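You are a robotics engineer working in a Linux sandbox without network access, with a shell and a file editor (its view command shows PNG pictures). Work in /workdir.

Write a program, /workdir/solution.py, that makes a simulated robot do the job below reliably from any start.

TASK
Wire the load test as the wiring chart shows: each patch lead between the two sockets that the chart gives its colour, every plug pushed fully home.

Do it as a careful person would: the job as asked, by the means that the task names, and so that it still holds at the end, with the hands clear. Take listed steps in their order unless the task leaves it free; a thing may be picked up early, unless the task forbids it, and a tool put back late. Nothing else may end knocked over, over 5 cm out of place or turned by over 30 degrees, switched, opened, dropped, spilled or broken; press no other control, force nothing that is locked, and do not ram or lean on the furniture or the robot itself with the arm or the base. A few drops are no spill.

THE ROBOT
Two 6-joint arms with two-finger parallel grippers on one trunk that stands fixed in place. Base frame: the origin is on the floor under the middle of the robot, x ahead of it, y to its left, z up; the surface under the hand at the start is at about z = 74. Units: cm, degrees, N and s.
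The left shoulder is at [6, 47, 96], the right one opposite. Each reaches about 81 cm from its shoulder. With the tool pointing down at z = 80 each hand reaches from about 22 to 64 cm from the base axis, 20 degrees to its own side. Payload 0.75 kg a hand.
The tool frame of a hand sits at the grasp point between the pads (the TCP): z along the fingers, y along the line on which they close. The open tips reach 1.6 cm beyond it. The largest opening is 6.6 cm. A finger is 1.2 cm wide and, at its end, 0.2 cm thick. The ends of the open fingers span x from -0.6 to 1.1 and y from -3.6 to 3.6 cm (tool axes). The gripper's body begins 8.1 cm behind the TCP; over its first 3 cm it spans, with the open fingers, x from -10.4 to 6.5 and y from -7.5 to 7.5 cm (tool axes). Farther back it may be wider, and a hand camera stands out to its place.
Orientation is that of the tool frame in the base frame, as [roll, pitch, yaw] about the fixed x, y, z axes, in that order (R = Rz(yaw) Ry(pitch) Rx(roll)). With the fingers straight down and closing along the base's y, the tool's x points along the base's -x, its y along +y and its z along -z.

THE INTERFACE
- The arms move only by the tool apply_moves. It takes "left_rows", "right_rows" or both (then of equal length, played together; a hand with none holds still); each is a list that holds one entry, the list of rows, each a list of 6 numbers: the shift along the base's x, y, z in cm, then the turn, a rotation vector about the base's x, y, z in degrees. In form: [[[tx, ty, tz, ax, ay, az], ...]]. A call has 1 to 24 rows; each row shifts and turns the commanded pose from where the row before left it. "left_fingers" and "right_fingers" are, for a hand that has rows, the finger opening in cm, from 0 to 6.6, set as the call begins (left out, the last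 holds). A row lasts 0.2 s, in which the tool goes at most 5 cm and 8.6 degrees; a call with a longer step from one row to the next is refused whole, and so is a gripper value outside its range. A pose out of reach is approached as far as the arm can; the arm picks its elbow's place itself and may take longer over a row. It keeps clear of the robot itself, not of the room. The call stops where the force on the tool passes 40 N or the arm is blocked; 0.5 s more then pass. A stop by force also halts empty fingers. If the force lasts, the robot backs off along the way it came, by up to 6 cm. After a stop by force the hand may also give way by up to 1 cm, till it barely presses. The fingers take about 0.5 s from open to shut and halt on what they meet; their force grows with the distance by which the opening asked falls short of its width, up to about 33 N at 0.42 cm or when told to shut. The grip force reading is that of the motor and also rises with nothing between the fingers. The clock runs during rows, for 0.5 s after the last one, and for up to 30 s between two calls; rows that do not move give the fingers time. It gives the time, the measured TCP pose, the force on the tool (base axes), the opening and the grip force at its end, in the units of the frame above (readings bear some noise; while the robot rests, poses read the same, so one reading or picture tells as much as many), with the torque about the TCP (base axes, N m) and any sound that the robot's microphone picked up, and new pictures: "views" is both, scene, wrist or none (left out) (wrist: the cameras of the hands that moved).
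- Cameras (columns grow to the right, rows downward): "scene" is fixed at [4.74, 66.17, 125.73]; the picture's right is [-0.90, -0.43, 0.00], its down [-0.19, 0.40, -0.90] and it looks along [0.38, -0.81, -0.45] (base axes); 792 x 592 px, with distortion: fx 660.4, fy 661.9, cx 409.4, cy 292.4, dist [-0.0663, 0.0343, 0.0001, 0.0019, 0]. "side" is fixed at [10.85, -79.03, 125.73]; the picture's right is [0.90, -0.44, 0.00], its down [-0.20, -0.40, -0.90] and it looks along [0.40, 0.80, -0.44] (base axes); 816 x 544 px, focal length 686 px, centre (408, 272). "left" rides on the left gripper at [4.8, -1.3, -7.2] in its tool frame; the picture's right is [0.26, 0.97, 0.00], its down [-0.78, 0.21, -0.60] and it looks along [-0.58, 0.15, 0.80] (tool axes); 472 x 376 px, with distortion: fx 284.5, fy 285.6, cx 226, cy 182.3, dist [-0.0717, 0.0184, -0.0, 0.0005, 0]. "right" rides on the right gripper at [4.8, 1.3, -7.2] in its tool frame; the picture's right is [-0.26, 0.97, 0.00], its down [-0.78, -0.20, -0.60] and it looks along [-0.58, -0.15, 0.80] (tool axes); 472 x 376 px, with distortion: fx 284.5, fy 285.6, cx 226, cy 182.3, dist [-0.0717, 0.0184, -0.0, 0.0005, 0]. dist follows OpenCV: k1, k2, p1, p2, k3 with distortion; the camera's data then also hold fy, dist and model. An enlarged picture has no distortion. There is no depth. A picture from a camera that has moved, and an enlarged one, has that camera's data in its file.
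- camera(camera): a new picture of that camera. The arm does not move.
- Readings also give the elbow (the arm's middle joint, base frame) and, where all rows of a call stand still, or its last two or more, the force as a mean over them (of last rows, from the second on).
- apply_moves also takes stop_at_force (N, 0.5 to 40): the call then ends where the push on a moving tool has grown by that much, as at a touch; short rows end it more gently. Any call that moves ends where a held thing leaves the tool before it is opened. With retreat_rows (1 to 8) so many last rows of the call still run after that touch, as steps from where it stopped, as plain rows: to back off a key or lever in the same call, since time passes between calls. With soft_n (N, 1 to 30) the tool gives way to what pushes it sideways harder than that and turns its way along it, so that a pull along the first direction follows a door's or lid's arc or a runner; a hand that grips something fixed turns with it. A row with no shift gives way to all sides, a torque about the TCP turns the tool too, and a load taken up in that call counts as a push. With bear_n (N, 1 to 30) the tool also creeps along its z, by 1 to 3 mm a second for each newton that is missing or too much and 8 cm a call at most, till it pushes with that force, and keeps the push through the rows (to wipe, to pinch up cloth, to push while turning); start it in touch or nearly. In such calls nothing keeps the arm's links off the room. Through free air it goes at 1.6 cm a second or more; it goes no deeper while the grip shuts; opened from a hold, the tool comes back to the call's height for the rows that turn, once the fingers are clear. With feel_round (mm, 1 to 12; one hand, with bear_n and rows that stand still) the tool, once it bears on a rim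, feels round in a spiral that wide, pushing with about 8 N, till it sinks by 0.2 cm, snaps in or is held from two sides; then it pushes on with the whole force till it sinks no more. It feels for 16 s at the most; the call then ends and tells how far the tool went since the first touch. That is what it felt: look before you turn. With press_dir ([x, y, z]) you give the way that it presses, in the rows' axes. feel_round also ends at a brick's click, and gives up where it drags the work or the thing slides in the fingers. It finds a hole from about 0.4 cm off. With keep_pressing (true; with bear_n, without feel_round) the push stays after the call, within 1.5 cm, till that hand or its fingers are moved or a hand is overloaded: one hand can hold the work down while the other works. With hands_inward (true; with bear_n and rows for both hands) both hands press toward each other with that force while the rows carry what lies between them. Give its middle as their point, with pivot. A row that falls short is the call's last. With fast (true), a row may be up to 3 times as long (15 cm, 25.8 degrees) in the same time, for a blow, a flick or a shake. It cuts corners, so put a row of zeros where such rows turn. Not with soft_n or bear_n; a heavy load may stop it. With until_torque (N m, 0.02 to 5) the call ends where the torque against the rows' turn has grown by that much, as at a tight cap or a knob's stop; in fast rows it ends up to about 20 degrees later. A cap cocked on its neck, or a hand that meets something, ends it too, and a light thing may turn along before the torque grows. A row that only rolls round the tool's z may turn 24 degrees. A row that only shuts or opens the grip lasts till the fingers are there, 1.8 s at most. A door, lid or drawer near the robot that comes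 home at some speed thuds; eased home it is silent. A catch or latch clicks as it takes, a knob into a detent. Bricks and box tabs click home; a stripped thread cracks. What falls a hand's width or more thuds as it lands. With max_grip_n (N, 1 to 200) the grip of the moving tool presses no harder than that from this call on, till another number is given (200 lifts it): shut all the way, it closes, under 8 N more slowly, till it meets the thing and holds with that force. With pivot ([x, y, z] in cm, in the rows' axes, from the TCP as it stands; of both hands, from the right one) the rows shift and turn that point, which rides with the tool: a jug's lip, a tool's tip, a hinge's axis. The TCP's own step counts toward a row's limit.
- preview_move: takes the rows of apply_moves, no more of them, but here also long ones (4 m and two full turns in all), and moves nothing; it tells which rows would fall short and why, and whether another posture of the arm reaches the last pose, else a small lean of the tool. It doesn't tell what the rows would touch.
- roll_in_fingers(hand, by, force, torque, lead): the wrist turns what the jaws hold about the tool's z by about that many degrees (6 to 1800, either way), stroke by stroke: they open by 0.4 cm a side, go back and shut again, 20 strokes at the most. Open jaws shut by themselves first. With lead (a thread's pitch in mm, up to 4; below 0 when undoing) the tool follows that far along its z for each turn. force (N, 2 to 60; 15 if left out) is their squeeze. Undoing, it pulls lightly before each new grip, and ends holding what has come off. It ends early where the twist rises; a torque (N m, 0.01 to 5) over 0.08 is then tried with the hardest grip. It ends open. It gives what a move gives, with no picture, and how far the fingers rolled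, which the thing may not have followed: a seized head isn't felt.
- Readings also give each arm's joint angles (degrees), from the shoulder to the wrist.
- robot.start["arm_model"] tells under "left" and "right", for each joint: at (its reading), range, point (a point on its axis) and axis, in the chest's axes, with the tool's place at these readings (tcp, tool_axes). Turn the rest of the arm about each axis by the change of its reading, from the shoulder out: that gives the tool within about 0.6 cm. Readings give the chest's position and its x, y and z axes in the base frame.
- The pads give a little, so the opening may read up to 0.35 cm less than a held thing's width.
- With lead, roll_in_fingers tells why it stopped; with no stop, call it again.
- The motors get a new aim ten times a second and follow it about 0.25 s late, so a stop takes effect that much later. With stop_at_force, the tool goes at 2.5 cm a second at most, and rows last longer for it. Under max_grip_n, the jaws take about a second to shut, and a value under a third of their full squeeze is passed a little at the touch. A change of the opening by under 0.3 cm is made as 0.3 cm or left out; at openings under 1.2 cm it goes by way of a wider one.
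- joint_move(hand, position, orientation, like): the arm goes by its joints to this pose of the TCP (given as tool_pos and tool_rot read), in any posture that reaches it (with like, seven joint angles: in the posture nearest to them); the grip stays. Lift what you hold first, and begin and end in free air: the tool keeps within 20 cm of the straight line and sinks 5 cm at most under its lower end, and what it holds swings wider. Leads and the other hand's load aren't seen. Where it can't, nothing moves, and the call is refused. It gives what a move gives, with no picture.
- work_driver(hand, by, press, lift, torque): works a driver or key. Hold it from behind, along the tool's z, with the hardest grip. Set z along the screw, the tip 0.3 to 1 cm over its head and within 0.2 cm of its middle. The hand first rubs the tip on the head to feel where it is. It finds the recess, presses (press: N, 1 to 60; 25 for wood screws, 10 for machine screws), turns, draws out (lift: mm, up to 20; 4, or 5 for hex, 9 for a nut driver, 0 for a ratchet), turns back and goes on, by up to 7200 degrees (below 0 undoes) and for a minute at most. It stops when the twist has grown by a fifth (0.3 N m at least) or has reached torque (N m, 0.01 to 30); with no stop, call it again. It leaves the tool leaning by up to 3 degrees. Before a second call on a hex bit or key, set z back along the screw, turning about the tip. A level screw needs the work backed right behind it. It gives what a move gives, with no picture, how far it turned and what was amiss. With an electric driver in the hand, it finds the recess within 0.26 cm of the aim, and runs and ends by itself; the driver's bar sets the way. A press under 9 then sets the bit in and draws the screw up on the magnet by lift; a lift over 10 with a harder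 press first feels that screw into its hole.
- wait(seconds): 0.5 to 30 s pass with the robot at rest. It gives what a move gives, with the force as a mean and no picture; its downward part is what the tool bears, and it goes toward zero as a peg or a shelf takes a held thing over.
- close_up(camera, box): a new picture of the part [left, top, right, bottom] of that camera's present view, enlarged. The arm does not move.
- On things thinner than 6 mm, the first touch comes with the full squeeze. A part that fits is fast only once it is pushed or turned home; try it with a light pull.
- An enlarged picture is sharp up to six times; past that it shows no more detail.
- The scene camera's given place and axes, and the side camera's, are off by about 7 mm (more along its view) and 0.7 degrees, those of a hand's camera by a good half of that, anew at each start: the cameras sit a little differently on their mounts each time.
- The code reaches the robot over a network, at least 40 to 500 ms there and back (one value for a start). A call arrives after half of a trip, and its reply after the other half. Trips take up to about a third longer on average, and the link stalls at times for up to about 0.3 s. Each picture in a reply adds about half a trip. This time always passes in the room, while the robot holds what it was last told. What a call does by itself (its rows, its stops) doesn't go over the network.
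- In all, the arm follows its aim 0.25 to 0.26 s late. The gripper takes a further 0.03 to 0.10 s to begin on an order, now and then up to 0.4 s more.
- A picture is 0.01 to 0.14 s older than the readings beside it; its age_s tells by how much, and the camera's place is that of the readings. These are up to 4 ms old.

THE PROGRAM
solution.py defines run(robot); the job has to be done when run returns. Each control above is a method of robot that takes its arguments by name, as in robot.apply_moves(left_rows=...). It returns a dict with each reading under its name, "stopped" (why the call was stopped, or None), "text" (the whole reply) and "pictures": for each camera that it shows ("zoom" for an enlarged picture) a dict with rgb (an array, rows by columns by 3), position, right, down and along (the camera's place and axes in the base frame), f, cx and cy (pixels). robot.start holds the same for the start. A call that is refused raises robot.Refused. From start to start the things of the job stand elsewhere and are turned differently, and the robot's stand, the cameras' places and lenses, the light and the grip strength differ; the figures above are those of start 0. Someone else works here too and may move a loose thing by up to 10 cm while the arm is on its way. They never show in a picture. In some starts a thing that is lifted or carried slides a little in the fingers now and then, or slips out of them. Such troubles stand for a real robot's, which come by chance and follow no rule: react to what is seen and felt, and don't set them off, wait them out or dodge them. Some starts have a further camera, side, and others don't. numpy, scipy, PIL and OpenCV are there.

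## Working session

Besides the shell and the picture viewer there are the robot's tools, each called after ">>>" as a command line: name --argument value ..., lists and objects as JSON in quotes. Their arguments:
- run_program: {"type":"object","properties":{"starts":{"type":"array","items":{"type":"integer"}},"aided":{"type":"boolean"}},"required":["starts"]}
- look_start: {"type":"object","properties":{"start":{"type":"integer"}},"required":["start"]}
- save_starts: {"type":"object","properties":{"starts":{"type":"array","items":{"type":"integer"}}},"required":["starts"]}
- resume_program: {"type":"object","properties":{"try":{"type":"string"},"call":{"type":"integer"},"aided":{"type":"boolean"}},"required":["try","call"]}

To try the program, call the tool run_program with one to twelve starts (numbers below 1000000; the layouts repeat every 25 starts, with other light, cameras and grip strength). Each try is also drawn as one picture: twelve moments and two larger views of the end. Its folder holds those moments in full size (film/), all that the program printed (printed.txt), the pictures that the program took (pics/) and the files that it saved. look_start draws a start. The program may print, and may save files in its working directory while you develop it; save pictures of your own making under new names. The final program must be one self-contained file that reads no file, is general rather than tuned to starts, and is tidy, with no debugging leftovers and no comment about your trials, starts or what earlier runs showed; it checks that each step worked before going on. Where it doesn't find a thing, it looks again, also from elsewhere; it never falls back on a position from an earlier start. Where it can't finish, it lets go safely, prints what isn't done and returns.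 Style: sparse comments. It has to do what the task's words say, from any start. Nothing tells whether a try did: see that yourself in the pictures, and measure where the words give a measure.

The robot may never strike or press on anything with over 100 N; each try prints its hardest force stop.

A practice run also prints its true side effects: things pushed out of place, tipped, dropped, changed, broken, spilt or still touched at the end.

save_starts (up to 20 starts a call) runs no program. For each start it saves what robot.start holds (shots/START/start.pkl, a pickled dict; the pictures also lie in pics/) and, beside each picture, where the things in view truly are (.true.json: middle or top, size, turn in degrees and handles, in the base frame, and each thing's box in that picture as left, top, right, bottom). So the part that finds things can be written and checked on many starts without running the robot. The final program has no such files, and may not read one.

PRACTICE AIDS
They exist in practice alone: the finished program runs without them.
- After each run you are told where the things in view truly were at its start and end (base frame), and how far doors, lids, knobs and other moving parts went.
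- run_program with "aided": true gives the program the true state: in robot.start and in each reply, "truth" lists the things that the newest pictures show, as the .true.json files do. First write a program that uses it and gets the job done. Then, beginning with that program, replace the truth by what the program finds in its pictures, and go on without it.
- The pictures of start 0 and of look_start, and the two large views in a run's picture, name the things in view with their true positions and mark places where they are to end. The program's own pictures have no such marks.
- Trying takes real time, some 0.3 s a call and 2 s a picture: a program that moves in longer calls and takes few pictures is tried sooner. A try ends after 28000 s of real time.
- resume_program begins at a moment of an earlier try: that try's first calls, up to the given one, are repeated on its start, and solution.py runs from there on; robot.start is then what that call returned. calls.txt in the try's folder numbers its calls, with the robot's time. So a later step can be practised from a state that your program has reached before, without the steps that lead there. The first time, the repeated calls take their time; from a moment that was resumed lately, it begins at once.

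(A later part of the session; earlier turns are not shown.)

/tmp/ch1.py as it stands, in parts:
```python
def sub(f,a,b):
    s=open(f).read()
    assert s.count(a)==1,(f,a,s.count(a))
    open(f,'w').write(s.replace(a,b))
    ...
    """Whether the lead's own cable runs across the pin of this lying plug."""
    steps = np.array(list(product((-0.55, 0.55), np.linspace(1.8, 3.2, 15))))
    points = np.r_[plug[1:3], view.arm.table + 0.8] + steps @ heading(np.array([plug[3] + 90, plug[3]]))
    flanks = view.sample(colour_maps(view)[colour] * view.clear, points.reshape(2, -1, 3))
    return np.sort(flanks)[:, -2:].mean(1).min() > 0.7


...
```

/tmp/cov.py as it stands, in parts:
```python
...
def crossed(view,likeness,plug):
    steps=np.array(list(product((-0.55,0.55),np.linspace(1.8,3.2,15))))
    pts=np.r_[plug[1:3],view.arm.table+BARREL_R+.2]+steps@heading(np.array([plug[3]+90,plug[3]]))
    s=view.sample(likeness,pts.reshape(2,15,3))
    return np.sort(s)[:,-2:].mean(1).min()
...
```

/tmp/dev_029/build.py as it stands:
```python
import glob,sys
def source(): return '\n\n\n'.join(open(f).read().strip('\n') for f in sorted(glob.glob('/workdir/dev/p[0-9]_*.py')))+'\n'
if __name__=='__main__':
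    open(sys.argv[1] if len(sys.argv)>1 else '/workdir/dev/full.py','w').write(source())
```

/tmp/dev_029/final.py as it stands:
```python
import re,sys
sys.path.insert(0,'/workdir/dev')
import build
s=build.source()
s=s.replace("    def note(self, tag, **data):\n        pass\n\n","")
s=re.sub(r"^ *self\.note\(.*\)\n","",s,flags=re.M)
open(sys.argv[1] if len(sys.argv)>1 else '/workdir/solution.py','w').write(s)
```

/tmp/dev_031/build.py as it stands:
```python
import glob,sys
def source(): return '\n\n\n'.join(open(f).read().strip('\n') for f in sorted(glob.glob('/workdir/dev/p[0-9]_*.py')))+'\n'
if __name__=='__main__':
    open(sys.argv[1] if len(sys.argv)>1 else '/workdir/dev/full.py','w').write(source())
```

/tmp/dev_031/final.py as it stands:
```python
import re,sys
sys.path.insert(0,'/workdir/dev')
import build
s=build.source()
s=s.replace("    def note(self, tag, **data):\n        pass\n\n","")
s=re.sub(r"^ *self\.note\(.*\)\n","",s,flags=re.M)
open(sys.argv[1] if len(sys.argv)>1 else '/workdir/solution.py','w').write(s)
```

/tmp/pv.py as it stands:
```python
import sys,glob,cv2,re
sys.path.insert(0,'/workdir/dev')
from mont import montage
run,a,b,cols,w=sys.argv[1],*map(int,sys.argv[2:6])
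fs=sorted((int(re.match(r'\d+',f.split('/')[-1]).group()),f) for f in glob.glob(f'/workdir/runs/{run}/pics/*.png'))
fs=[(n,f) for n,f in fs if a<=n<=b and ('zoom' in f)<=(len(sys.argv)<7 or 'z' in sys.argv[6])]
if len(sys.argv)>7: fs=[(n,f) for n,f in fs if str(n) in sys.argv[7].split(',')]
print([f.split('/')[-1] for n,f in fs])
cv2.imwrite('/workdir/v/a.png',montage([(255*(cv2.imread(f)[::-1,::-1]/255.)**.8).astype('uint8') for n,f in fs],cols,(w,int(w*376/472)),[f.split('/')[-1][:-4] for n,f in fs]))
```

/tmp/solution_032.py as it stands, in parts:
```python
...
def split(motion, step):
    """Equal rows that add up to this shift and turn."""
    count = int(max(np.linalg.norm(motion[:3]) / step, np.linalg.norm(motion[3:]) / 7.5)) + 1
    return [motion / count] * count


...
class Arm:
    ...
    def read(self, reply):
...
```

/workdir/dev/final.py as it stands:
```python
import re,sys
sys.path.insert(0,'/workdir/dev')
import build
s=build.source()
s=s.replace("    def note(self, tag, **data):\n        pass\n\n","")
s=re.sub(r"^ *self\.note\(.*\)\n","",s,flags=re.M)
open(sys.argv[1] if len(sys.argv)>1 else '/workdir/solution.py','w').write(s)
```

View /workdir/v/a.png

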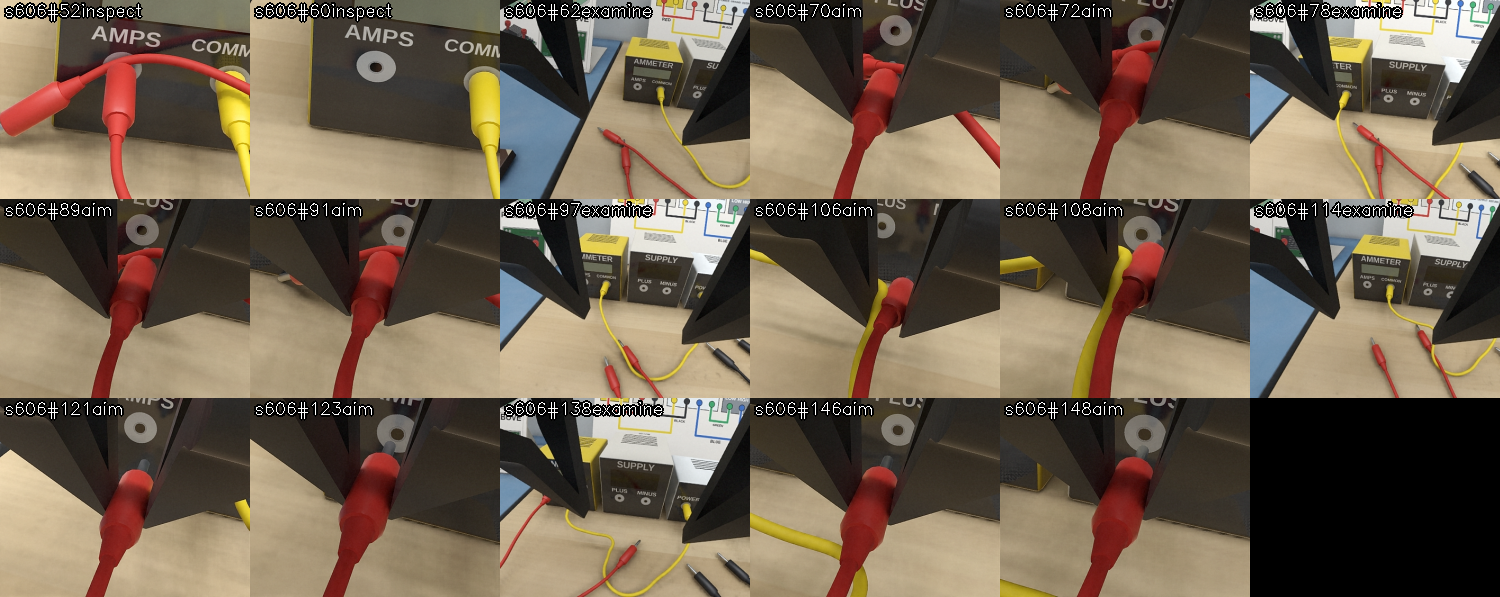

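```bash
cd /workdir && sed -e 's/product((-0.55,0.55),np.linspace(1.8,3.2,15))/product((-0.85,0.85),np.linspace(0.6,3.2,27))/; s/reshape(2,15,3)/reshape(2,27,3)/; s/(.025.,.029.,.030.,.031.)/("025","029","030","031","034","038")/' /tmp/cov.py > /tmp/cov2.py && python3 /tmp/cov2.py
```

```text
531 [507  11   4   2   2   5] [460   3   1   5   4  58]
1.00 0.00 031s519#161 yellow  !other leads lie too near t !Failed('something is in th 1
1.00 0.00 031s519#173 yellow  !other leads lie too near t 1
1.00 0.00 031s519#200 yellow  !the yellow plug is not in  1
1.00 0.00 038s606#62 red  !a cable hangs on the pin 0
1.00 0.00 038s606#78 red  !a cable hangs on the pin 0
0.53 0.99 031s523#101 black  P 1
0.52 1.00 029s323#84 black  P 1
0.37 1.00 031s524#90 black  P 1
0.30 0.15 029s324#109 black  P 1
```

View /workdir/v/a.png

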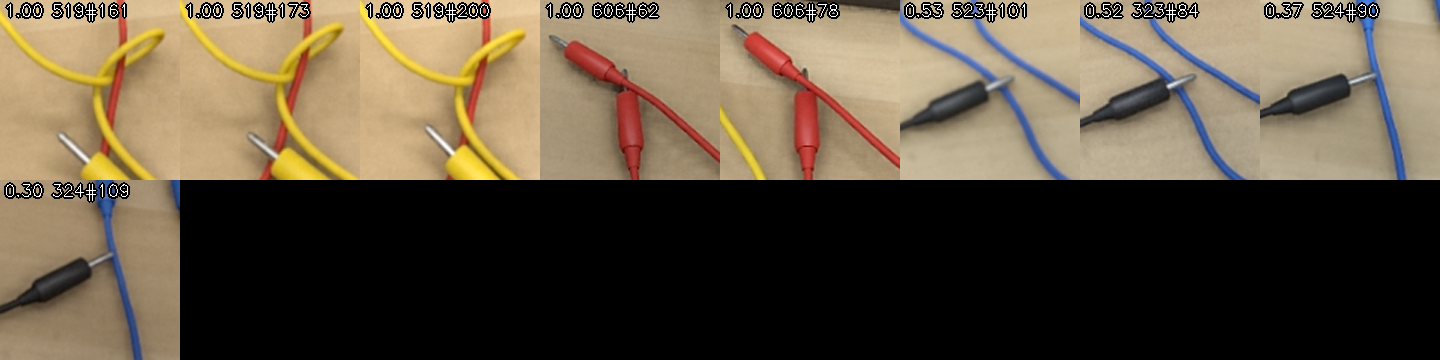

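```bash
cd /workdir && cat > /tmp/ch3.py <<'E'
exec(open('/tmp/ch1.py').read().split("sub(p3,")[0])
sub(p4,"product((-0.55, 0.55), np.linspace(1.8, 3.2, 15))","product((-0.85, 0.85), np.linspace(0.6, 3.2, 27))")
sub(p4,".mean(1).min() > 0.7\n",".mean(1).min() > 0.75\n")
E
python3 /tmp/ch3.py && python3 dev/build.py && python3 dev/final.py && python3 -c "import solution" && diff /tmp/solution_032.py solution.py | grep '^>' | cut -c1-140; cp solution.py /tmp/solution_039.py
```

```text
>     """Whether a cable lies across the held plug's pin."""
>     maps = colour_maps(view)
>     rim = (BARREL_R + 0.08) * heading(np.arange(0, 360, 15))[:, ::-1]
>     barrel = view.project(np.vstack([centre + rim, centre + (SHOULDER + 0.1) * axis + rim]))
>     cv2.fillConvexPoly(maps[colour], cv2.convexHull(barrel.astype(np.int32)), 0)
>     return any(view.sample(maps[c] * view.clear, points[None]).mean() > 0.15 for c in COLOURS if c != 'black')
> def pin_covered(view, colour, plug):
>     """Whether the lead's own cable runs across the pin of this lying plug."""
>     steps = np.array(list(product((-0.85, 0.85), np.linspace(0.6, 3.2, 27))))
>     points = np.r_[plug[1:3], view.arm.table + 0.8] + steps @ heading(np.array([plug[3] + 90, plug[3]]))
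>     flanks = view.sample(colour_maps(view)[colour] * view.clear, points.reshape(2, -1, 3))
>     return np.sort(flanks)[:, -2:].mean(1).min() > 0.75
> 
> 
>         self.failures, self.draws, self.stalls, self.pulls = (Counter() for _ in range(4))
>     def plugged(self, colour):
>         return [k for k in self.ends(colour) if k in self.seated]
> 
>         seen_at = plug[1:3]
>         if pin_covered(view, colour, plug):
>             if len(self.lying[colour]) == 2 and self.failures[colour, cell(seen_at)] < 4:
>                 self.failures[colour, cell(seen_at)] += 4
>                 raise Failed(f'the {colour} plug lies under its own cable')
>             cost += 2
>             raise Failed('a cable hangs on the pin')
>                 home = socket in self.heard and gap < min((0.06 + 0.15 * self.pulls[socket]) * self.failures[socket], 0.35)
>     def take_hold(self, socket):
>         """Take a fresh, deep hold of the plug in this socket; returns the arm and its pitch."""
>             raise Failed('a plug has left its socket')
>         return arm, pitch
> 
>     def unplug(self, socket, arm, pitch):
>         self.failures[socket] = 0
>         self.pulls[socket] += 1
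>         if arm.holds():
>             self.withdraw(arm, pitch)
>         self.release(arm)
>         self.inspect([socket])
> 
>     def finish(self, socket):
>         """Push home a plug that hangs in its socket; pull it out if it will not go."""
>         arm, pitch = self.take_hold(socket)
>             return self.unplug(socket, arm, pitch)
>         plugged = self.plugged(colour)
>         if self.missing(colour) and self.draws[colour] < 3:
>     def disentangle(self, colour, hindered):
>         """Draw a troublesome lead into the open; if that does not help, unplug it and begin afresh."""
>         plugged = self.plugged(colour)
>         self.stalls[colour] = self.stalls[colour] + 1 if plugged else 0
>         if self.stalls[colour] >= 5:
>             self.stalls[colour], self.lying[colour] = 0, []
>             self.unplug(plugged[0], *self.take_hold(plugged[0]))
>         elif hindered or self.failures[colour] >= 3 + 2 * self.draws[colour]:
>             self.draw_out(colour)
> 
>         """Do the next thing: push a loose plug home, look for a plug, or plug one in."""
>             self.disentangle(colour, isinstance(trouble, Hindered))
```

>>> run_program --starts '[612,613,614,615,616,617,618,619,620,621,622,623]' --aided false

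```text
start 612: the program ran to its end; ended at 3287 s after 1487 calls; force stops 1, the hardest at 56 N; side effects: none; picture: runs/039_start612/film.png
truly, at the start (base frame, cm): yellow patch lead middle [28.8, 17.1, 74.3]; yellow patch plug middle [39.8, 19.4, 74.6], turned -88.0 degrees; yellow patch plug middle [39.5, 14.6, 74.6], turned -93.0 degrees; red patch lead middle [27.3, 8.7, 74.3]; red patch plug middle [38.5, 10.8, 74.6], turned -88.0 degrees; red patch plug middle [37.9, 6.2, 74.6], turned -93.0 degrees; green patch lead middle [28.4, 1.6, 74.3]; green patch plug middle [39.6, 0.8, 74.6], turned -107.0 degrees; green patch plug middle [38.2, -3.8, 74.6], turned -106.0 degrees; black patch lead middle [35.3, -6.8, 74.3]; black patch plug middle [46.4, -5.5, 74.6], turned -96.0 degrees; black patch plug middle [45.9, -10.3, 74.6], turned -96.0 degrees; blue patch lead middle [35.2, -23.7, 74.3]; blue patch plug middle [45.4, -19.1, 74.6], turned -78.0 degrees; blue patch plug middle [46.4, -23.8, 74.6], turned -78.0 degrees; mains adapter box middle [39.1, -37.5, 76.0], turned -6.0 degrees
truly, at the end (base frame, cm): yellow patch lead middle [41.3, 7.8, 76.1]; yellow patch plug middle [50.9, 16.8, 78.0], turned -90.0 degrees; yellow patch plug middle [50.9, -1.4, 78.0], turned -91.0 degrees; red patch lead middle [41.6, 14.8, 76.0]; red patch plug middle [50.9, 21.2, 78.0], turned -90.0 degrees; red patch plug middle [50.9, 9.7, 78.0], turned -90.0 degrees; green patch lead middle [40.2, -17.6, 76.1]; green patch plug middle [50.9, -14.6, 78.0], turned -90.0 degrees; green patch plug middle [50.9, -21.0, 78.0], turned -90.0 degrees; black patch lead middle [50.1, -13.4, 76.3]; black patch plug middle [50.4, -5.1, 74.6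], turned -23.0 degrees; black patch plug middle [50.6, -1.2, 74.7], turned 36.0 degrees; blue patch lead middle [17.9, -20.4, 73.4]; blue patch plug middle [26.0, -12.4, 74.6], turned -81.0 degrees; blue patch plug middle [30.1, -26.8, 74.6], turned -78.0 degrees; long thumb nut middle [34.1, 50.6, 79.6], turned -90.0 degrees
truly, parts that move: shipping carton left bottom flap turns from 90 (shut) to 0 (open) degrees: 0 at the start, 0 to 0 on the way, 0 at the end
e drawn out
Trying again: no black plug is within reach
Trying again: the black lead cannot be drawn out
Trying again: no black plug is within reach
Trying again: the black lead cannot be drawn out
Trying again: no black plug is within reach
Trying again: the black lead cannot be drawn out
Trying again: no black plug is within reach
Trying again: the black lead cannot be drawn out
Trying again: no black plug is within reach
Trying again: the black lead cannot be drawn out
Trying again: no black plug is within reach
Trying again: the black lead cannot be drawn out
Trying again: no black plug is within reach
Trying again: the black lead cannot be drawn out
Trying again: no black plug is within reach
Trying again: the black lead cannot be drawn out
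Trying again: no black plug is within reach
Trying again: the black lead cannot be drawn out
Trying again: no black plug is within reach
Trying again: the black lead cannot be drawn out
Trying again: no black plug is within reach
Trying again: no black plug is within reach
Trying again: no black plug is within reach
Trying again: the black lead cannot be drawn out
Trying again: no black plug is within reach
Trying again: the black lead cannot be drawn out
Trying again: no black plug is within reach
Trying again: the black lead cannot be drawn out
Trying again: no black plug is within reach
Trying again: the black lead cannot be drawn out
Trying again: no black plug is within reach
Trying again: the black lead cannot be drawn out
Trying again: no black plug is within reach
Trying again: the black lead cannot be drawn out
Trying again: no black plug is within reach
Trying again: no black plug is within reach
Trying again: no black plug is within reach
Trying again: no black plug is within reach
Trying again: no black plug is within reach
Trying again: the black lead cannot be drawn out
Trying again: no black plug is within reach
Trying again: the black lead cannot be drawn out
Trying again: no black plug is within reach
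Trying again: the black lead cannot be drawn out
Trying again: no black plug is within reach
Trying again: the black lead cannot be drawn out
Trying again: no black plug is within reach
Trying again: the black lead cannot be drawn out
Trying again: no black plug is within reach
Trying again: the black lead cannot be drawn out
Trying again: no black plug is within reach
Trying again: the black lead cannot be drawn out
Not done: black plug in socket 4 from the left, black plug in socket 6 from the left

start 613: the program ran to its end; ended at 759 s after 308 calls; force stops 0; side effects: none; picture: runs/039_start613/film.png
truly, at the start (base frame, cm): yellow patch lead middle [32.7, 20.8, 74.3]; yellow patch plug middle [42.5, 26.1, 74.6], turned -74.0 degrees; yellow patch plug middle [43.8, 21.5, 74.6], turned -74.0 degrees; red patch lead middle [34.8, 8.6, 74.3]; red patch plug middle [44.8, 13.4, 74.6], turned -77.0 degrees; red patch plug middle [45.9, 8.7, 74.6], turned -77.0 degrees; green patch lead middle [31.7, 1.4, 74.3]; green patch plug middle [42.7, -0.7, 74.6], turned -113.0 degrees; green patch plug middle [40.8, -5.1, 74.6], turned -113.0 degrees; black patch lead middle [35.1, -9.2, 74.3]; black patch plug middle [46.3, -9.3, 74.6], turned -103.0 degrees; black patch plug middle [45.2, -14.0, 74.6], turned -103.0 degrees; blue patch lead middle [33.2, -19.3, 74.3]; blue patch plug middle [44.3, -17.5, 74.6], turned -93.0 degrees; blue patch plug middle [44.0, -22.3, 74.6], turned -93.0 degrees; mains adapter box middle [39.1, -37.5, 76.0], turned -6.0 degrees
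truly, at the end (base frame, cm): yellow patch lead middle [41.2, 7.6, 76.7]; yellow patch plug middle [50.9, 16.8, 78.0], turned -90.0 degrees; yellow patch plug middle [50.9, -1.4, 78.0], turned -90.0 degrees; red patch lead middle [40.6, 15.6, 76.1]; red patch plug middle [50.9, 21.2, 78.0], turned -90.0 degrees; red patch plug middle [50.9, 9.7, 78.0], turned -90.0 degrees; green patch lead middle [40.3, -18.8, 76.4]; green patch plug middle [50.9, -14.6, 78.0], turned -90.0 degrees; green patch plug middle [50.9, -21.0, 78.0], turned -90.0 degrees; black patch lead middle [40.5, -0.1, 76.2]; black patch plug middle [50.9, 5.3, 78.0], turned -90.0 degrees; black patch plug middle [50.9, -5.8, 78.0], turned -90.0 degrees; blue patch lead middle [40.8, -17.8, 76.2]; blue patch plug middle [50.9, -10.2, 78.0], turned -90.0 degrees; blue patch plug middle [50.9, -25.4, 78.0], turned -90.0 degrees; long thumb nut middle [34.1, 50.6, 79.6], turned -90.0 degrees
truly, parts that move: shipping carton left bottom flap turns from 90 (shut) to 0 (open) degrees: 0 at the start, 0 to 0 on the way, 0 at the end
Trying again: other leads lie too near the green plug
Trying again: other leads lie too near the red plug
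Trying again: the plug sits badly in the fingers
All leads are wired as the chart shows.

start 614: the program ran to its end; ended at 683 s after 312 calls; force stops 0; side effects: none; picture: runs/039_start614/film.png
truly, at the start (base frame, cm): yellow patch lead middle [25.1, 19.8, 74.3]; yellow patch plug middle [36.3, 18.9, 74.6], turned -107.0 degrees; yellow patch plug middle [34.8, 14.3, 74.6], turned -107.0 degrees; red patch lead middle [33.0, 6.9, 74.3]; red patch plug middle [42.4, 12.5, 74.6], turned -75.0 degrees; red patch plug middle [44.3, 8.1, 74.6], turned -72.0 degrees; green patch lead middle [31.4, 2.4, 74.4]; green patch plug middle [42.5, 2.2, 74.6], turned -104.0 degrees; green patch plug middle [41.5, -2.6, 74.6], turned -106.0 degrees; black patch lead middle [34.6, -13.5, 74.3]; black patch plug middle [44.7, -8.6, 74.6], turned -76.0 degrees; black patch plug middle [45.8, -13.3, 74.6], turned -76.0 degrees; blue patch lead middle [33.9, -24.6, 74.3]; blue patch plug middle [43.9, -19.5, 74.6], turned -76.0 degrees; blue patch plug middle [45.1, -24.2, 74.6], turned -76.0 degrees; mains adapter box middle [39.1, -37.5, 76.0], turned -6.0 degrees
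truly, at the end (base frame, cm): yellow patch lead middle [41.3, 8.0, 76.1]; yellow patch plug middle [50.9, 16.8, 78.0], turned -89.0 degrees; yellow patch plug middle [50.9, -1.4, 78.0], turned -91.0 degrees; red patch lead middle [40.5, 15.4, 76.2]; red patch plug middle [50.9, 21.2, 78.0], turned -90.0 degrees; red patch plug middle [50.9, 9.7, 78.0], turned -90.0 degrees; green patch lead middle [40.3, -17.9, 76.1]; green patch plug middle [51.0, -14.6, 78.0], turned -90.0 degrees; green patch plug middle [50.9, -21.0, 78.0], turned -90.0 degrees; black patch lead middle [40.5, -0.2, 76.2]; black patch plug middle [50.9, 5.3, 78.0], turned -90.0 degrees; black patch plug middle [50.9, -5.8, 78.0], turned -90.0 degrees; blue patch lead middle [40.7, -17.9, 76.5]; blue patch plug middle [51.0, -10.2, 78.0], turned -90.0 degrees; blue patch plug middle [50.9, -25.4, 78.0], turned -90.0 degrees; long thumb nut middle [34.0, 50.6, 79.6], turned -90.0 degrees
truly, parts that move: shipping carton left bottom flap turns from 90 (shut) to 0 (open) degrees: 0 at the start, 0 to 0 on the way, 0 at the end
Trying again: other leads lie too near the red plug
Trying again: other leads lie too near the blue plug
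All leads are wired as the chart shows.

start 615: the program ran to its end; ended at 666 s after 305 calls; force stops 0; side effects: none; picture: runs/039_start615/film.png
truly, at the start (base frame, cm): yellow patch lead middle [30.5, 16.8, 74.3]; yellow patch plug middle [39.8, 23.0, 74.6], turned -68.0 degrees; yellow patch plug middle [41.5, 18.6, 74.6], turned -69.0 degrees; red patch lead middle [35.5, 10.3, 74.3]; red patch plug middle [46.0, 14.2, 74.6], turned -82.0 degrees; red patch plug middle [46.7, 9.5, 74.6], turned -82.0 degrees; green patch lead middle [31.9, -2.3, 74.3]; green patch plug middle [42.3, 1.9, 74.6], turned -81.0 degrees; green patch plug middle [43.1, -2.9, 74.6], turned -81.0 degrees; black patch lead middle [31.7, -11.0, 74.3]; black patch plug middle [42.8, -9.1, 74.6], turned -93.0 degrees; black patch plug middle [42.5, -13.9, 74.6], turned -93.0 degrees; blue patch lead middle [32.5, -28.4, 74.3]; blue patch plug middle [43.2, -24.9, 74.6], turned -84.0 degrees; blue patch plug middle [43.6, -29.7, 74.6], turned -84.0 degrees; mains adapter box middle [39.1, -37.5, 76.0], turned -6.0 degrees
truly, at the end (base frame, cm): yellow patch lead middle [41.2, 7.6, 76.5]; yellow patch plug middle [50.9, 16.8, 78.0], turned -90.0 degrees; yellow patch plug middle [50.9, -1.4, 78.0], turned -90.0 degrees; red patch lead middle [40.6, 15.6, 76.1]; red patch plug middle [50.9, 21.2, 78.0], turned -90.0 degrees; red patch plug middle [50.9, 9.7, 78.0], turned -91.0 degrees; green patch lead middle [40.2, -18.0, 76.3]; green patch plug middle [50.9, -14.6, 78.0], turned -90.0 degrees; green patch plug middle [50.9, -21.0, 78.0], turned -90.0 degrees; black patch lead middle [40.4, -0.1, 76.3]; black patch plug middle [50.9,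 5.3, 78.0], turned -90.0 degrees; black patch plug middle [50.9, -5.8, 78.0], turned -90.0 degrees; blue patch lead middle [40.8, -17.7, 76.2]; blue patch plug middle [50.9, -10.2, 78.0], turned -90.0 degrees; blue patch plug middle [50.9, -25.4, 78.0], turned -90.0 degrees; long thumb nut middle [34.1, 50.6, 79.6], turned -90.0 degrees
truly, parts that move: shipping carton left bottom flap turns from 90 (shut) to 0 (open) degrees: 0 at the start, 0 to 0 on the way, 0 at the end
Trying again: other leads lie too near the red plug
All leads are wired as the chart shows.

start 616: the program ran to its end; ended at 623 s after 283 calls; force stops 0; side effects: none; picture: runs/039_start616/film.png
truly, at the start (base frame, cm): yellow patch lead middle [32.0, 17.7, 74.3]; yellow patch plug middle [42.1, 22.4, 74.6], turned -77.0 degrees; yellow patch plug middle [43.2, 17.8, 74.6], turned -77.0 degrees; red patch lead middle [34.7, 2.9, 74.3]; red patch plug middle [43.9, 9.2, 74.6], turned -68.0 degrees; red patch plug middle [45.7, 4.7, 74.6], turned -68.0 degrees; green patch lead middle [30.3, -1.8, 74.5]; green patch plug middle [41.1, 1.0, 74.6], turned -88.0 degrees; green patch plug middle [41.4, -3.8, 74.6], turned -90.0 degrees; black patch lead middle [37.7, -4.3, 74.3]; black patch plug middle [48.7, -2.3, 74.6], turned -92.0 degrees; black patch plug middle [48.5, -7.1, 74.6], turned -92.0 degrees; blue patch lead middle [36.4, -28.2, 74.3]; blue patch plug middle [46.8, -24.1, 74.6], turned -81.0 degrees; blue patch plug middle [47.6, -28.8, 74.6], turned -81.0 degrees; mains adapter box middle [39.1, -37.5, 76.0], turned -6.0 degrees
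truly, at the end (base frame, cm): yellow patch lead middle [41.3, 7.9, 76.4]; yellow patch plug middle [51.0, 16.8, 78.0], turned -90.0 degrees; yellow patch plug middle [50.9, -1.4, 78.0], turned -90.0 degrees; red patch lead middle [40.6, 14.7, 76.1]; red patch plug middle [50.9, 21.2, 78.0], turned -90.0 degrees; red patch plug middle [50.9, 9.7, 78.0], turned -90.0 degrees; green patch lead middle [40.2, -18.0, 76.2]; green patch plug middle [50.9, -14.6, 78.0], turned -90.0 degrees; green patch plug middle [50.9, -21.0, 78.0], turned -90.0 degrees; black patch lead middle [40.5, -0.3, 76.1]; black patch plug middle [50.9, 5.3, 78.0], turned -90.0 degrees; black patch plug middle [50.9, -5.8, 78.0], turned -90.0 degrees; blue patch lead middle [40.8, -17.8, 76.2]; blue patch plug middle [50.9, -10.2, 78.0], turned -90.0 degrees; blue patch plug middle [50.9, -25.4, 78.0], turned -90.0 degrees; long thumb nut middle [34.1, 50.6, 79.6], turned -90.0 degrees
truly, parts that move: shipping carton left bottom flap turns from 90 (shut) to 0 (open) degrees: 0 at the start, 0 to 0 on the way, 0 at the end
All leads are wired as the chart shows.

start 617: the program ran to its end; ended at 727 s after 310 calls; force stops 0; side effects: none; picture: runs/039_start617/film.png
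truly, at the start (base frame, cm): yellow patch lead middle [35.2, 17.5, 74.3]; yellow patch plug middle [45.0, 22.8, 74.6], turned -74.0 degrees; yellow patch plug middle [46.3, 18.2, 74.6], turned -74.0 degrees; red patch lead middle [33.2, 9.9, 74.3]; red patch plug middle [43.6, 13.9, 74.6], turned -81.0 degrees; red patch plug middle [44.3, 9.1, 74.6], turned -81.0 degrees; green patch lead middle [27.1, -2.0, 74.3]; green patch plug middle [37.7, 1.7, 74.6], turned -83.0 degrees; green patch plug middle [38.3, -3.0, 74.6], turned -83.0 degrees; black patch lead middle [37.2, -14.3, 74.3]; black patch plug middle [45.9, -7.8, 74.6], turned -65.0 degrees; black patch plug middle [48.5, -11.9, 74.6], turned -70.0 degrees; blue patch lead middle [30.6, -22.5, 74.3]; blue patch plug middle [42.0, -24.4, 74.6], turned -113.0 degrees; blue patch plug middle [39.6, -28.9, 74.6], turned -112.0 degrees; mains adapter box middle [39.1, -37.5, 76.0], turned -6.0 degrees
truly, at the end (base frame, cm): yellow patch lead middle [41.2, 7.7, 76.5]; yellow patch plug middle [50.9, 16.8, 78.0], turned -90.0 degrees; yellow patch plug middle [50.9, -1.4, 78.0], turned -90.0 degrees; red patch lead middle [40.6, 15.7, 76.1]; red patch plug middle [50.9, 21.2, 78.0], turned -90.0 degrees; red patch plug middle [50.9, 9.7, 78.0], turned -90.0 degrees; green patch lead middle [40.3, -17.8, 76.1]; green patch plug middle [50.9, -14.6, 78.0], turned -90.0 degrees; green patch plug middle [50.9, -21.0, 78.0], turned -90.0 degrees; black patch lead middle [40.4, -0.1, 76.2]; black patch plug middle [50.9, 5.3, 78.0], turned -90.0 degrees; black patch plug middle [50.9, -5.8, 78.0], turned -90.0 degrees; blue patch lead middle [40.7, -17.7, 76.5]; blue patch plug middle [50.9, -10.2, 78.0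], turned -90.0 degrees; blue patch plug middle [50.9, -25.4, 78.0], turned -90.0 degrees; module cooler middle [34.1, 55.0, 78.8], turned -90.0 degrees
truly, parts that move: shipping carton left bottom flap turns from 90 (shut) to 0 (open) degrees: 0 at the start, 0 to 0 on the way, 0 at the end
Trying again: other leads lie too near the red plug
Trying again: other leads lie too near the blue plug
Trying again: other leads lie too near the blue plug
All leads are wired as the chart shows.

start 618: the program ran to its end; ended at 998 s after 396 calls; force stops 0; side effects: none; picture: runs/039_start618/film.png
truly, at the start (base frame, cm): yellow patch lead middle [25.9, 23.0, 74.3]; yellow patch plug middle [37.1, 22.9, 74.6], turned -103.0 degrees; yellow patch plug middle [36.1, 18.7, 74.6], turned -100.0 degrees; red patch lead middle [32.1, 14.8, 74.3]; red patch plug middle [42.8, 18.0, 74.6], turned -84.0 degrees; red patch plug middle [43.2, 13.2, 74.6], turned -86.0 degrees; green patch lead middle [35.4, 1.2, 74.3]; green patch plug middle [44.9, 7.2, 74.6], turned -70.0 degrees; green patch plug middle [46.5, 2.7, 74.6], turned -70.0 degrees; black patch lead middle [27.0, -10.0, 74.4]; black patch plug middle [37.1, -5.0, 74.6], turned -74.0 degrees; black patch plug middle [38.2, -9.8, 74.6], turned -79.0 degrees; blue patch lead middle [33.8, -14.0, 74.3]; blue patch plug middle [45.0, -15.9, 74.6], turned -112.0 degrees; blue patch plug middle [42.9, -20.3, 74.6], turned -111.0 degrees; mains adapter box middle [39.1, -32.5, 76.0], turned -6.0 degrees
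truly, at the end (base frame, cm): yellow patch lead middle [41.1, 12.9, 76.7]; yellow patch plug middle [50.9, 21.8, 78.0], turned -89.0 degrees; yellow patch plug middle [50.9, 3.6, 78.0], turned -90.0 degrees; red patch lead middle [40.6, 20.8, 76.1]; red patch plug middle [50.9, 26.2, 78.0], turned -90.0 degrees; red patch plug middle [50.9, 14.7, 78.0], turned -90.0 degrees; green patch lead middle [40.2, -13.0, 76.3]; green patch plug middle [50.9, -9.6, 78.0], turned -90.0 degrees; green patch plug middle [50.9, -16.0, 78.0], turned -90.0 degrees; black patch lead middle [40.5, 4.8, 76.1]; black patch plug middle [50.9, 10.3, 78.0], turned -90.0 degrees; black patch plug middle [50.9, -0.8, 78.0], turned -90.0 degrees; blue patch lead middle [40.8, -12.8, 76.2]; blue patch plug middle [50.9, -5.2, 78.0], turned -90.0 degrees; blue patch plug middle [50.9, -20.4, 78.0], turned -90.0 degrees; long thumb nut middle [34.1, 55.6, 79.6], turned -90.0 degrees
truly, parts that move: shipping carton left bottom flap turns from 90 (shut) to 0 (open) degrees: 0 at the start, 0 to 0 on the way, 0 at the end
Trying again: other leads lie too near the blue plug
Trying again: something is in the way of the green plug
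Trying again: other leads lie too near the red plug
Trying again: other leads lie too near the red plug
Trying again: a green plug is not to be seen
All leads are wired as the chart shows.

start 619: the program ran to its end; ended at 1315 s after 574 calls; force stops 3, the hardest at 55 N; side effects: none; picture: runs/039_start619/film.png
truly, at the start (base frame, cm): yellow patch lead middle [30.6, 7.7, 74.6]; yellow patch plug middle [38.7, 15.1, 74.6], turned -62.0 degrees; yellow patch plug middle [41.7, 10.7, 74.6], turned -67.0 degrees; red patch lead middle [32.9, 6.2, 74.4]; red patch plug middle [44.2, 5.8, 74.6], turned -107.0 degrees; red patch plug middle [42.7, 1.2, 74.6], turned -104.0 degrees; green patch lead middle [34.3, -16.1, 74.3]; green patch plug middle [43.1, -11.9, 74.6], turned -57.0 degrees; green patch plug middle [45.7, -15.9, 74.6], turned -57.0 degrees; black patch lead middle [28.6, -20.7, 74.3]; black patch plug middle [39.8, -20.5, 74.6], turned -102.0 degrees; black patch plug middle [38.8, -25.2, 74.6], turned -102.0 degrees; blue patch lead middle [30.0, -35.8, 74.3]; blue patch plug middle [41.0, -33.9, 74.6], turned -93.0 degrees; blue patch plug middle [40.8, -38.7, 74.6], turned -93.0 degrees; mains adapter box middle [39.1, -47.5, 76.0], turned -6.0 degrees
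truly, at the end (base frame, cm): yellow patch lead middle [45.3, -3.7, 77.8]; yellow patch plug middle [50.9, 6.8, 78.0], turned 91.0 degrees; yellow patch plug middle [50.9, -11.4, 78.0], turned 89.0 degrees; red patch lead middle [44.4, 0.0, 77.1]; red patch plug middle [50.9, 11.2, 78.0], turned -89.0 degrees; red patch plug middle [50.9, -0.3, 78.0], turned -89.0 degrees; green patch lead middle [41.2, -24.6, 76.1]; green patch plug middle [50.9, -24.6, 78.0], turned -90.0 degrees; green patch plug middle [50.9, -31.0, 78.0], turned -90.0 degrees; black patch lead middle [40.7, -10.8, 75.8]; black patch plug middle [50.9, -4.7, 78.0], turned -90.0 degrees; black patch plug middle [50.9, -15.8, 78.0], turned -90.0 degrees; blue patch lead middle [40.8, -27.8, 76.3]; blue patch plug middle [50.9, -20.2, 78.0], turned -90.0 degrees; blue patch plug middle [50.9, -35.4, 78.0], turned -90.0 degrees; long thumb nut middle [34.1, 40.6, 79.6], turned -90.0 degrees
Trying again: the yellow plug is not seen where it was
Trying again: the yellow plug is not seen where it was
Trying again: the plug has slipped out of the fingers
Trying again: the pin cannot be lined up
Trying again: other leads lie too near the yellow plug
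Trying again: other leads lie too near the blue plug
Trying again: the yellow plug is not in the fingers
Trying again: the yellow plug is not seen where it was
Trying again: the yellow plug is not seen where it was
Trying again: other leads lie too near the yellow plug
Trying again: the yellow plug is not in the fingers
All leads are wired as the chart shows.

start 620: the program ran to its end; ended at 716 s after 320 calls; force stops 0; side effects: none; picture: runs/039_start620/film.png
truly, at the start (base frame, cm): yellow patch lead middle [26.0, 31.0, 74.3]; yellow patch plug middle [37.2, 29.8, 74.6], turned -109.0 degrees; yellow patch plug middle [35.6, 25.2, 74.6], turned -109.0 degrees; red patch lead middle [35.0, 16.0, 74.3]; red patch plug middle [44.2, 22.4, 74.6], turned -67.0 degrees; red patch plug middle [46.0, 18.0, 74.6], turned -67.0 degrees; green patch lead middle [29.1, 4.6, 74.3]; green patch plug middle [38.2, 11.2, 74.6], turned -66.0 degrees; green patch plug middle [40.1, 6.8, 74.6], turned -66.0 degrees; black patch lead middle [37.4, -2.0, 74.3]; black patch plug middle [46.6, 4.3, 74.6], turned -68.0 degrees; black patch plug middle [48.4, -0.2, 74.6], turned -68.0 degrees; blue patch lead middle [30.8, -11.2, 74.3]; blue patch plug middle [41.5, -14.8, 74.6], turned -121.0 degrees; blue patch plug middle [39.0, -18.9, 74.6], turned -121.0 degrees; mains adapter box middle [39.1, -27.5, 76.0], turned -6.0 degrees
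truly, at the end (base frame, cm): yellow patch lead middle [41.5, 19.1, 76.6]; yellow patch plug middle [50.9, 26.8, 78.0], turned -90.0 degrees; yellow patch plug middle [50.9, 8.6, 78.0], turned -91.0 degrees; red patch lead middle [41.0, 23.9, 76.2]; red patch plug middle [50.9, 31.2, 78.0], turned -90.0 degrees; red patch plug middle [50.9, 19.7, 78.0], turned -90.0 degrees; green patch lead middle [42.9, -3.9, 75.9]; green patch plug middle [50.9, -4.6, 78.0], turned -90.0 degrees; green patch plug middle [50.9, -11.0, 78.0], turned -90.0 degrees; black patch lead middle [40.4, 10.0, 76.3]; black patch plug middle [50.9, 15.3, 78.0], turned -90.0 degrees; black patch plug middle [50.9, 4.2, 78.0], turned -91.0 degrees; blue patch lead middle [40.8, -7.5, 76.1]; blue patch plug middle [50.9, -0.2, 78.0], turned -90.0 degrees; blue patch plug middle [50.9, -15.4, 78.0], turned -90.0 degrees; shipping carton left bottom flap middle [29.1, -43.5, 74.8], turned to 0.0 degrees (shut 90.0, open 0.0)
truly, parts that move: shipping carton left bottom flap turns from 90 (shut) to 0 (open) degrees: 0 at the start, 0 to 0 on the way, 0 at the end
Trying again: something is in the way of the blue plug
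Trying again: a cable hangs on the pin
Trying again: other leads lie too near the blue plug
All leads are wired as the chart shows.

start 621: the program ran to its end; ended at 716 s after 290 calls; force stops 0; side effects: none; picture: runs/039_start621/film.png
truly, at the start (base frame, cm): yellow patch lead middle [30.5, 25.0, 74.3]; yellow patch plug middle [41.6, 23.5, 74.6], turned -110.0 degrees; yellow patch plug middle [39.9, 19.0, 74.6], turned -110.0 degrees; red patch lead middle [36.3, 10.7, 74.3]; red patch plug middle [47.4, 11.4, 74.6], turned -99.0 degrees; red patch plug middle [46.7, 6.7, 74.6], turned -99.0 degrees; green patch lead middle [28.4, 2.9, 74.3]; green patch plug middle [39.6, 2.1, 74.6], turned -107.0 degrees; green patch plug middle [38.2, -2.5, 74.6], turned -107.0 degrees; black patch lead middle [37.2, -12.8, 74.3]; black patch plug middle [46.1, -6.0, 74.6], turned -65.0 degrees; black patch plug middle [48.1, -10.3, 74.6], turned -65.0 degrees; blue patch lead middle [36.8, -29.5, 74.3]; blue patch plug middle [46.8, -24.3, 74.6], turned -75.0 degrees; blue patch plug middle [48.0, -29.0, 74.6], turned -75.0 degrees; burnt power module middle [34.1, 39.0, 74.9], turned -84.0 degrees
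truly, at the end (base frame, cm): yellow patch lead middle [41.4, 8.9, 76.6]; yellow patch plug middle [50.9, 16.8, 78.0], turned -90.0 degrees; yellow patch plug middle [50.9, -1.4, 78.0], turned -91.0 degrees; red patch lead middle [41.0, 13.9, 76.3]; red patch plug middle [50.9, 21.2, 78.0], turned -90.0 degrees; red patch plug middle [50.9, 9.7, 78.0], turned -91.0 degrees; green patch lead middle [40.2, -18.0, 76.3]; green patch plug middle [50.9, -14.6, 78.0], turned -90.0 degrees; green patch plug middle [50.9, -21.0, 78.0], turned -90.0 degrees; black patch lead middle [40.5, 0.4, 76.3]; black patch plug middle [50.9, 5.3, 78.0], turned -91.0 degrees; black patch plug middle [50.9, -5.8, 78.0], turned -90.0 degrees; blue patch lead middle [40.8, -17.7, 76.2]; blue patch plug middle [50.9, -10.2, 78.0], turned -90.0 degrees; blue patch plug middle [50.9, -25.4, 78.0], turned -90.0 degrees; long thumb nut middle [34.1, 50.6, 79.6], turned -90.0 degrees
truly, parts that move: shipping carton left bottom flap turns from 90 (shut) to 0 (open) degrees: 0 at the start, 0 to 0 on the way, 0 at the end
Trying again: other leads lie too near the black plug
All leads are wired as the chart shows.

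start 622: the program ran to its end; ended at 697 s after 315 calls; force stops 0; side effects: none; picture: runs/039_start622/film.png
truly, at the start (base frame, cm): yellow patch lead middle [27.1, 26.8, 74.3]; yellow patch plug middle [37.3, 22.0, 74.6], turned -128.0 degrees; yellow patch plug middle [34.3, 18.3, 74.6], turned -128.0 degrees; red patch lead middle [34.4, 14.0, 74.3]; red patch plug middle [45.6, 14.0, 74.6], turned -103.0 degrees; red patch plug middle [44.5, 9.3, 74.6], turned -103.0 degrees; green patch lead middle [31.5, 4.5, 74.3]; green patch plug middle [42.2, 1.1, 74.6], turned -120.0 degrees; green patch plug middle [39.8, -3.1, 74.6], turned -120.0 degrees; black patch lead middle [31.3, -12.2, 74.3]; black patch plug middle [41.6, -7.7, 74.6], turned -79.0 degrees; black patch plug middle [42.5, -12.4, 74.6], turned -79.0 degrees; blue patch lead middle [27.9, -23.8, 74.3]; blue patch plug middle [39.1, -23.2, 74.6], turned -99.0 degrees; blue patch plug middle [38.3, -27.9, 74.6], turned -99.0 degrees; mains adapter box middle [39.1, -37.5, 76.0], turned -6.0 degrees
truly, at the end (base frame, cm): yellow patch lead middle [41.2, 7.6, 76.7]; yellow patch plug middle [50.9, 16.8, 78.0], turned -90.0 degrees; yellow patch plug middle [50.9, -1.4, 78.0], turned -91.0 degrees; red patch lead middle [40.5, 15.3, 76.1]; red patch plug middle [50.9, 21.2, 78.0], turned -90.0 degrees; red patch plug middle [50.9, 9.7, 78.0], turned -90.0 degrees; green patch lead middle [40.2, -17.8, 76.2]; green patch plug middle [50.9, -14.6, 78.0], turned -90.0 degrees; green patch plug middle [50.9, -21.0, 78.0], turned -90.0 degrees; black patch lead middle [40.4, 0.0, 76.4]; black patch plug middle [50.9, 5.3, 78.0], turned -90.0 degrees; black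 patch plug middle [50.9, -5.8, 78.0], turned -90.0 degrees; blue patch lead middle [40.7, -17.5, 76.5]; blue patch plug middle [51.0, -10.2, 78.0], turned -90.0 degrees; blue patch plug middle [50.9, -25.4, 78.0], turned -90.0 degrees; burnt power module middle [34.1, 39.0, 74.9], turned -84.0 degrees
truly, parts that move: shipping carton left bottom flap turns from 90 (shut) to 0 (open) degrees: 0 at the start, 0 to 0 on the way, 0 at the end
Trying again: other leads lie too near the blue plug
All leads are wired as the chart shows.

start 623: the program ran to its end; ended at 821 s after 353 calls; force stops 0; side effects: none; picture: runs/039_start623/film.png
truly, at the start (base frame, cm): yellow patch lead middle [34.0, 19.7, 74.3]; yellow patch plug middle [44.2, 24.2, 74.6], turned -77.0 degrees; yellow patch plug middle [45.1, 19.5, 74.6], turned -86.0 degrees; red patch lead middle [27.6, 9.7, 74.3]; red patch plug middle [37.8, 11.0, 74.6], turned -96.0 degrees; red patch plug middle [39.0, 6.9, 74.6], turned -99.0 degrees; green patch lead middle [32.8, -0.9, 74.3]; green patch plug middle [43.7, 1.5, 74.6], turned -90.0 degrees; green patch plug middle [43.7, -3.3, 74.6], turned -90.0 degrees; black patch lead middle [27.5, -12.0, 74.3]; black patch plug middle [38.4, -9.5, 74.6], turned -90.0 degrees; black patch plug middle [38.4, -14.3, 74.6], turned -90.0 degrees; blue patch lead middle [38.7, -15.8, 74.2]; blue patch plug middle [48.7, -10.6, 74.6], turned -98.0 degrees; blue patch plug middle [48.1, -15.3, 74.6], turned -98.0 degrees; mains adapter box middle [39.1, -37.5, 76.0], turned -6.0 degrees
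truly, at the end (base frame, cm): yellow patch lead middle [41.3, 7.6, 76.2]; yellow patch plug middle [50.9, 16.8, 78.0], turned -90.0 degrees; yellow patch plug middle [50.9, -1.4, 78.0], turned -90.0 degrees; red patch lead middle [40.5, 15.7, 76.1]; red patch plug middle [50.9, 21.2, 78.0], turned -90.0 degrees; red patch plug middle [50.9, 9.7, 78.0], turned -90.0 degrees; green patch lead middle [40.4, -16.1, 76.2]; green patch plug middle [50.9, -14.6, 78.0], turned -90.0 degrees; green patch plug middle [50.9, -21.0, 78.0], turned -90.0 degrees; black patch lead middle [40.5, -0.2, 76.2]; black patch plug middle [50.9, 5.3, 78.0], turned -90.0 degrees; black patch plug middle [50.9, -5.8, 78.0], turned -89.0 degrees; blue patch lead middle [41.2, -19.6, 76.7]; blue patch plug middle [50.9, -10.2, 78.0], turned -90.0 degrees; blue patch plug middle [50.9, -25.4, 78.0], turned -90.0 degrees; long thumb nut middle [34.1, 50.6, 79.6], turned -90.0 degrees
truly, parts that move: shipping carton left bottom flap turns from 90 (shut) to 0 (open) degrees: 0 at the start, 0 to 0 on the way, 0 at the end
Trying again: other leads lie too near the red plug
Trying again: other leads lie too near the blue plug
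Trying again: other leads lie too near the blue plug
All leads are wired as the chart shows.
```

View /workdir/runs/039_start612/film.png

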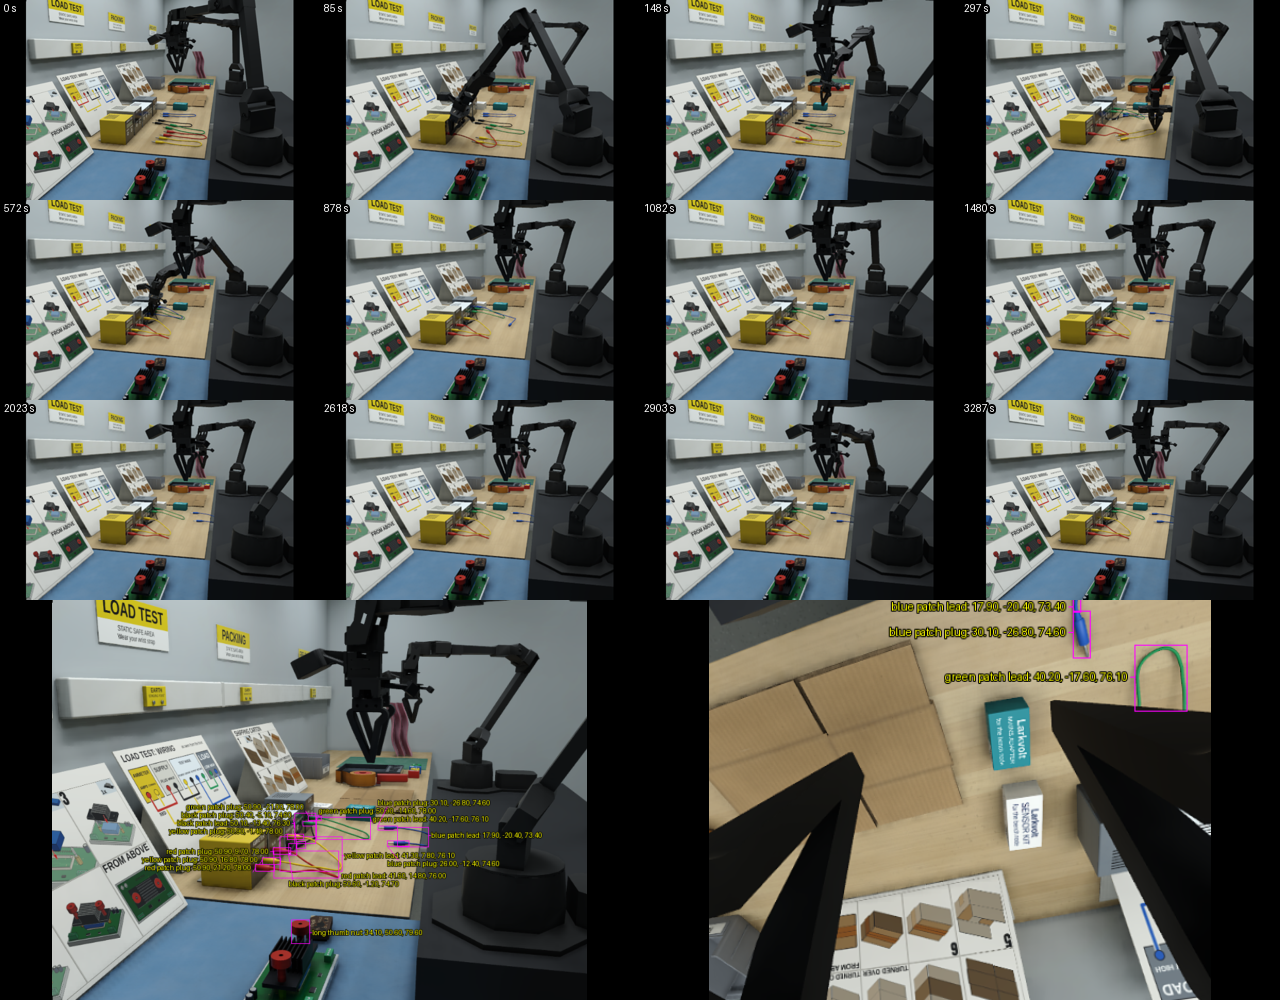

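```bash
cd /workdir; uniq runs/039_start612/printed.txt | head -30 | cut -c15-; ls runs/039_start612/pics | grep zoom.png | sort -n | sed 's/_zoom.png//' | tr '\n' ' '
```

```text
the plug sits badly in the fingers
other leads lie too near the yellow plug
a black plug is not to be seen
the black lead cannot be drawn out
a black plug is not to be seen
the black lead cannot be drawn out
a black plug is not to be seen
the black lead cannot be drawn out
something is in the way of the black plug
no black plug is within reach
the black lead cannot be drawn out
no black plug is within reach
the black lead cannot be drawn out
no black plug is within reach
the black lead cannot be drawn out
no black plug is within reach
the black lead cannot be drawn out
no black plug is within reach
the black lead cannot be drawn out
no black plug is within reach
the black lead cannot be drawn out
no black plug is within reach
the black lead cannot be drawn out
no black plug is within reach
the black lead cannot be drawn out
no black plug is within reach
the black lead cannot be drawn out
no black plug is within reach
the black lead cannot be drawn out
no black plug is within reach
019 033 035 061 064 091 094 119 121 145 174 176 179 206 209 232 234 236 238 241 243 245 268 270 287 302 304 
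```

```bash
cd /workdir && python3 /tmp/pv.py 039_start612 80 345 7 215 n; for f in runs/039_start612/film/*; do echo -n "$(basename $f) "; done
```

```text
['081_right.png', '083_right.png', '108_right.png', '109_right.png', '110_right.png', '113_right.png', '137_left.png', '138_left.png', '151_left.png', '152_left.png', '153_left.png', '165_left.png', '166_left.png', '167_left.png', '195_left.png', '196_left.png', '198_left.png', '200_left.png', '201_left.png', '223_right.png', '224_right.png', '226_right.png', '259_right.png', '260_right.png', '261_right.png', '286_right.png', '301_right.png', '303_right.png', '315_right.png', '316_right.png', '318_left.png', '320_right.png', '321_right.png', '323_left.png', '324_left.png', '326_right.png', '328_left.png', '331_right.png', '333_left.png', '334_left.png', '336_right.png', '338_left.png', '339_left.png', '341_right.png', '343_left.png', '344_left.png']
00_0s.png 01_85s.png 02_148s.png 03_297s.png 04_572s.png 05_878s.png 06_1082s.png 07_1480s.png 08_2023s.png 09_2618s.png 10_2903s.png 11_3287s.png 
```

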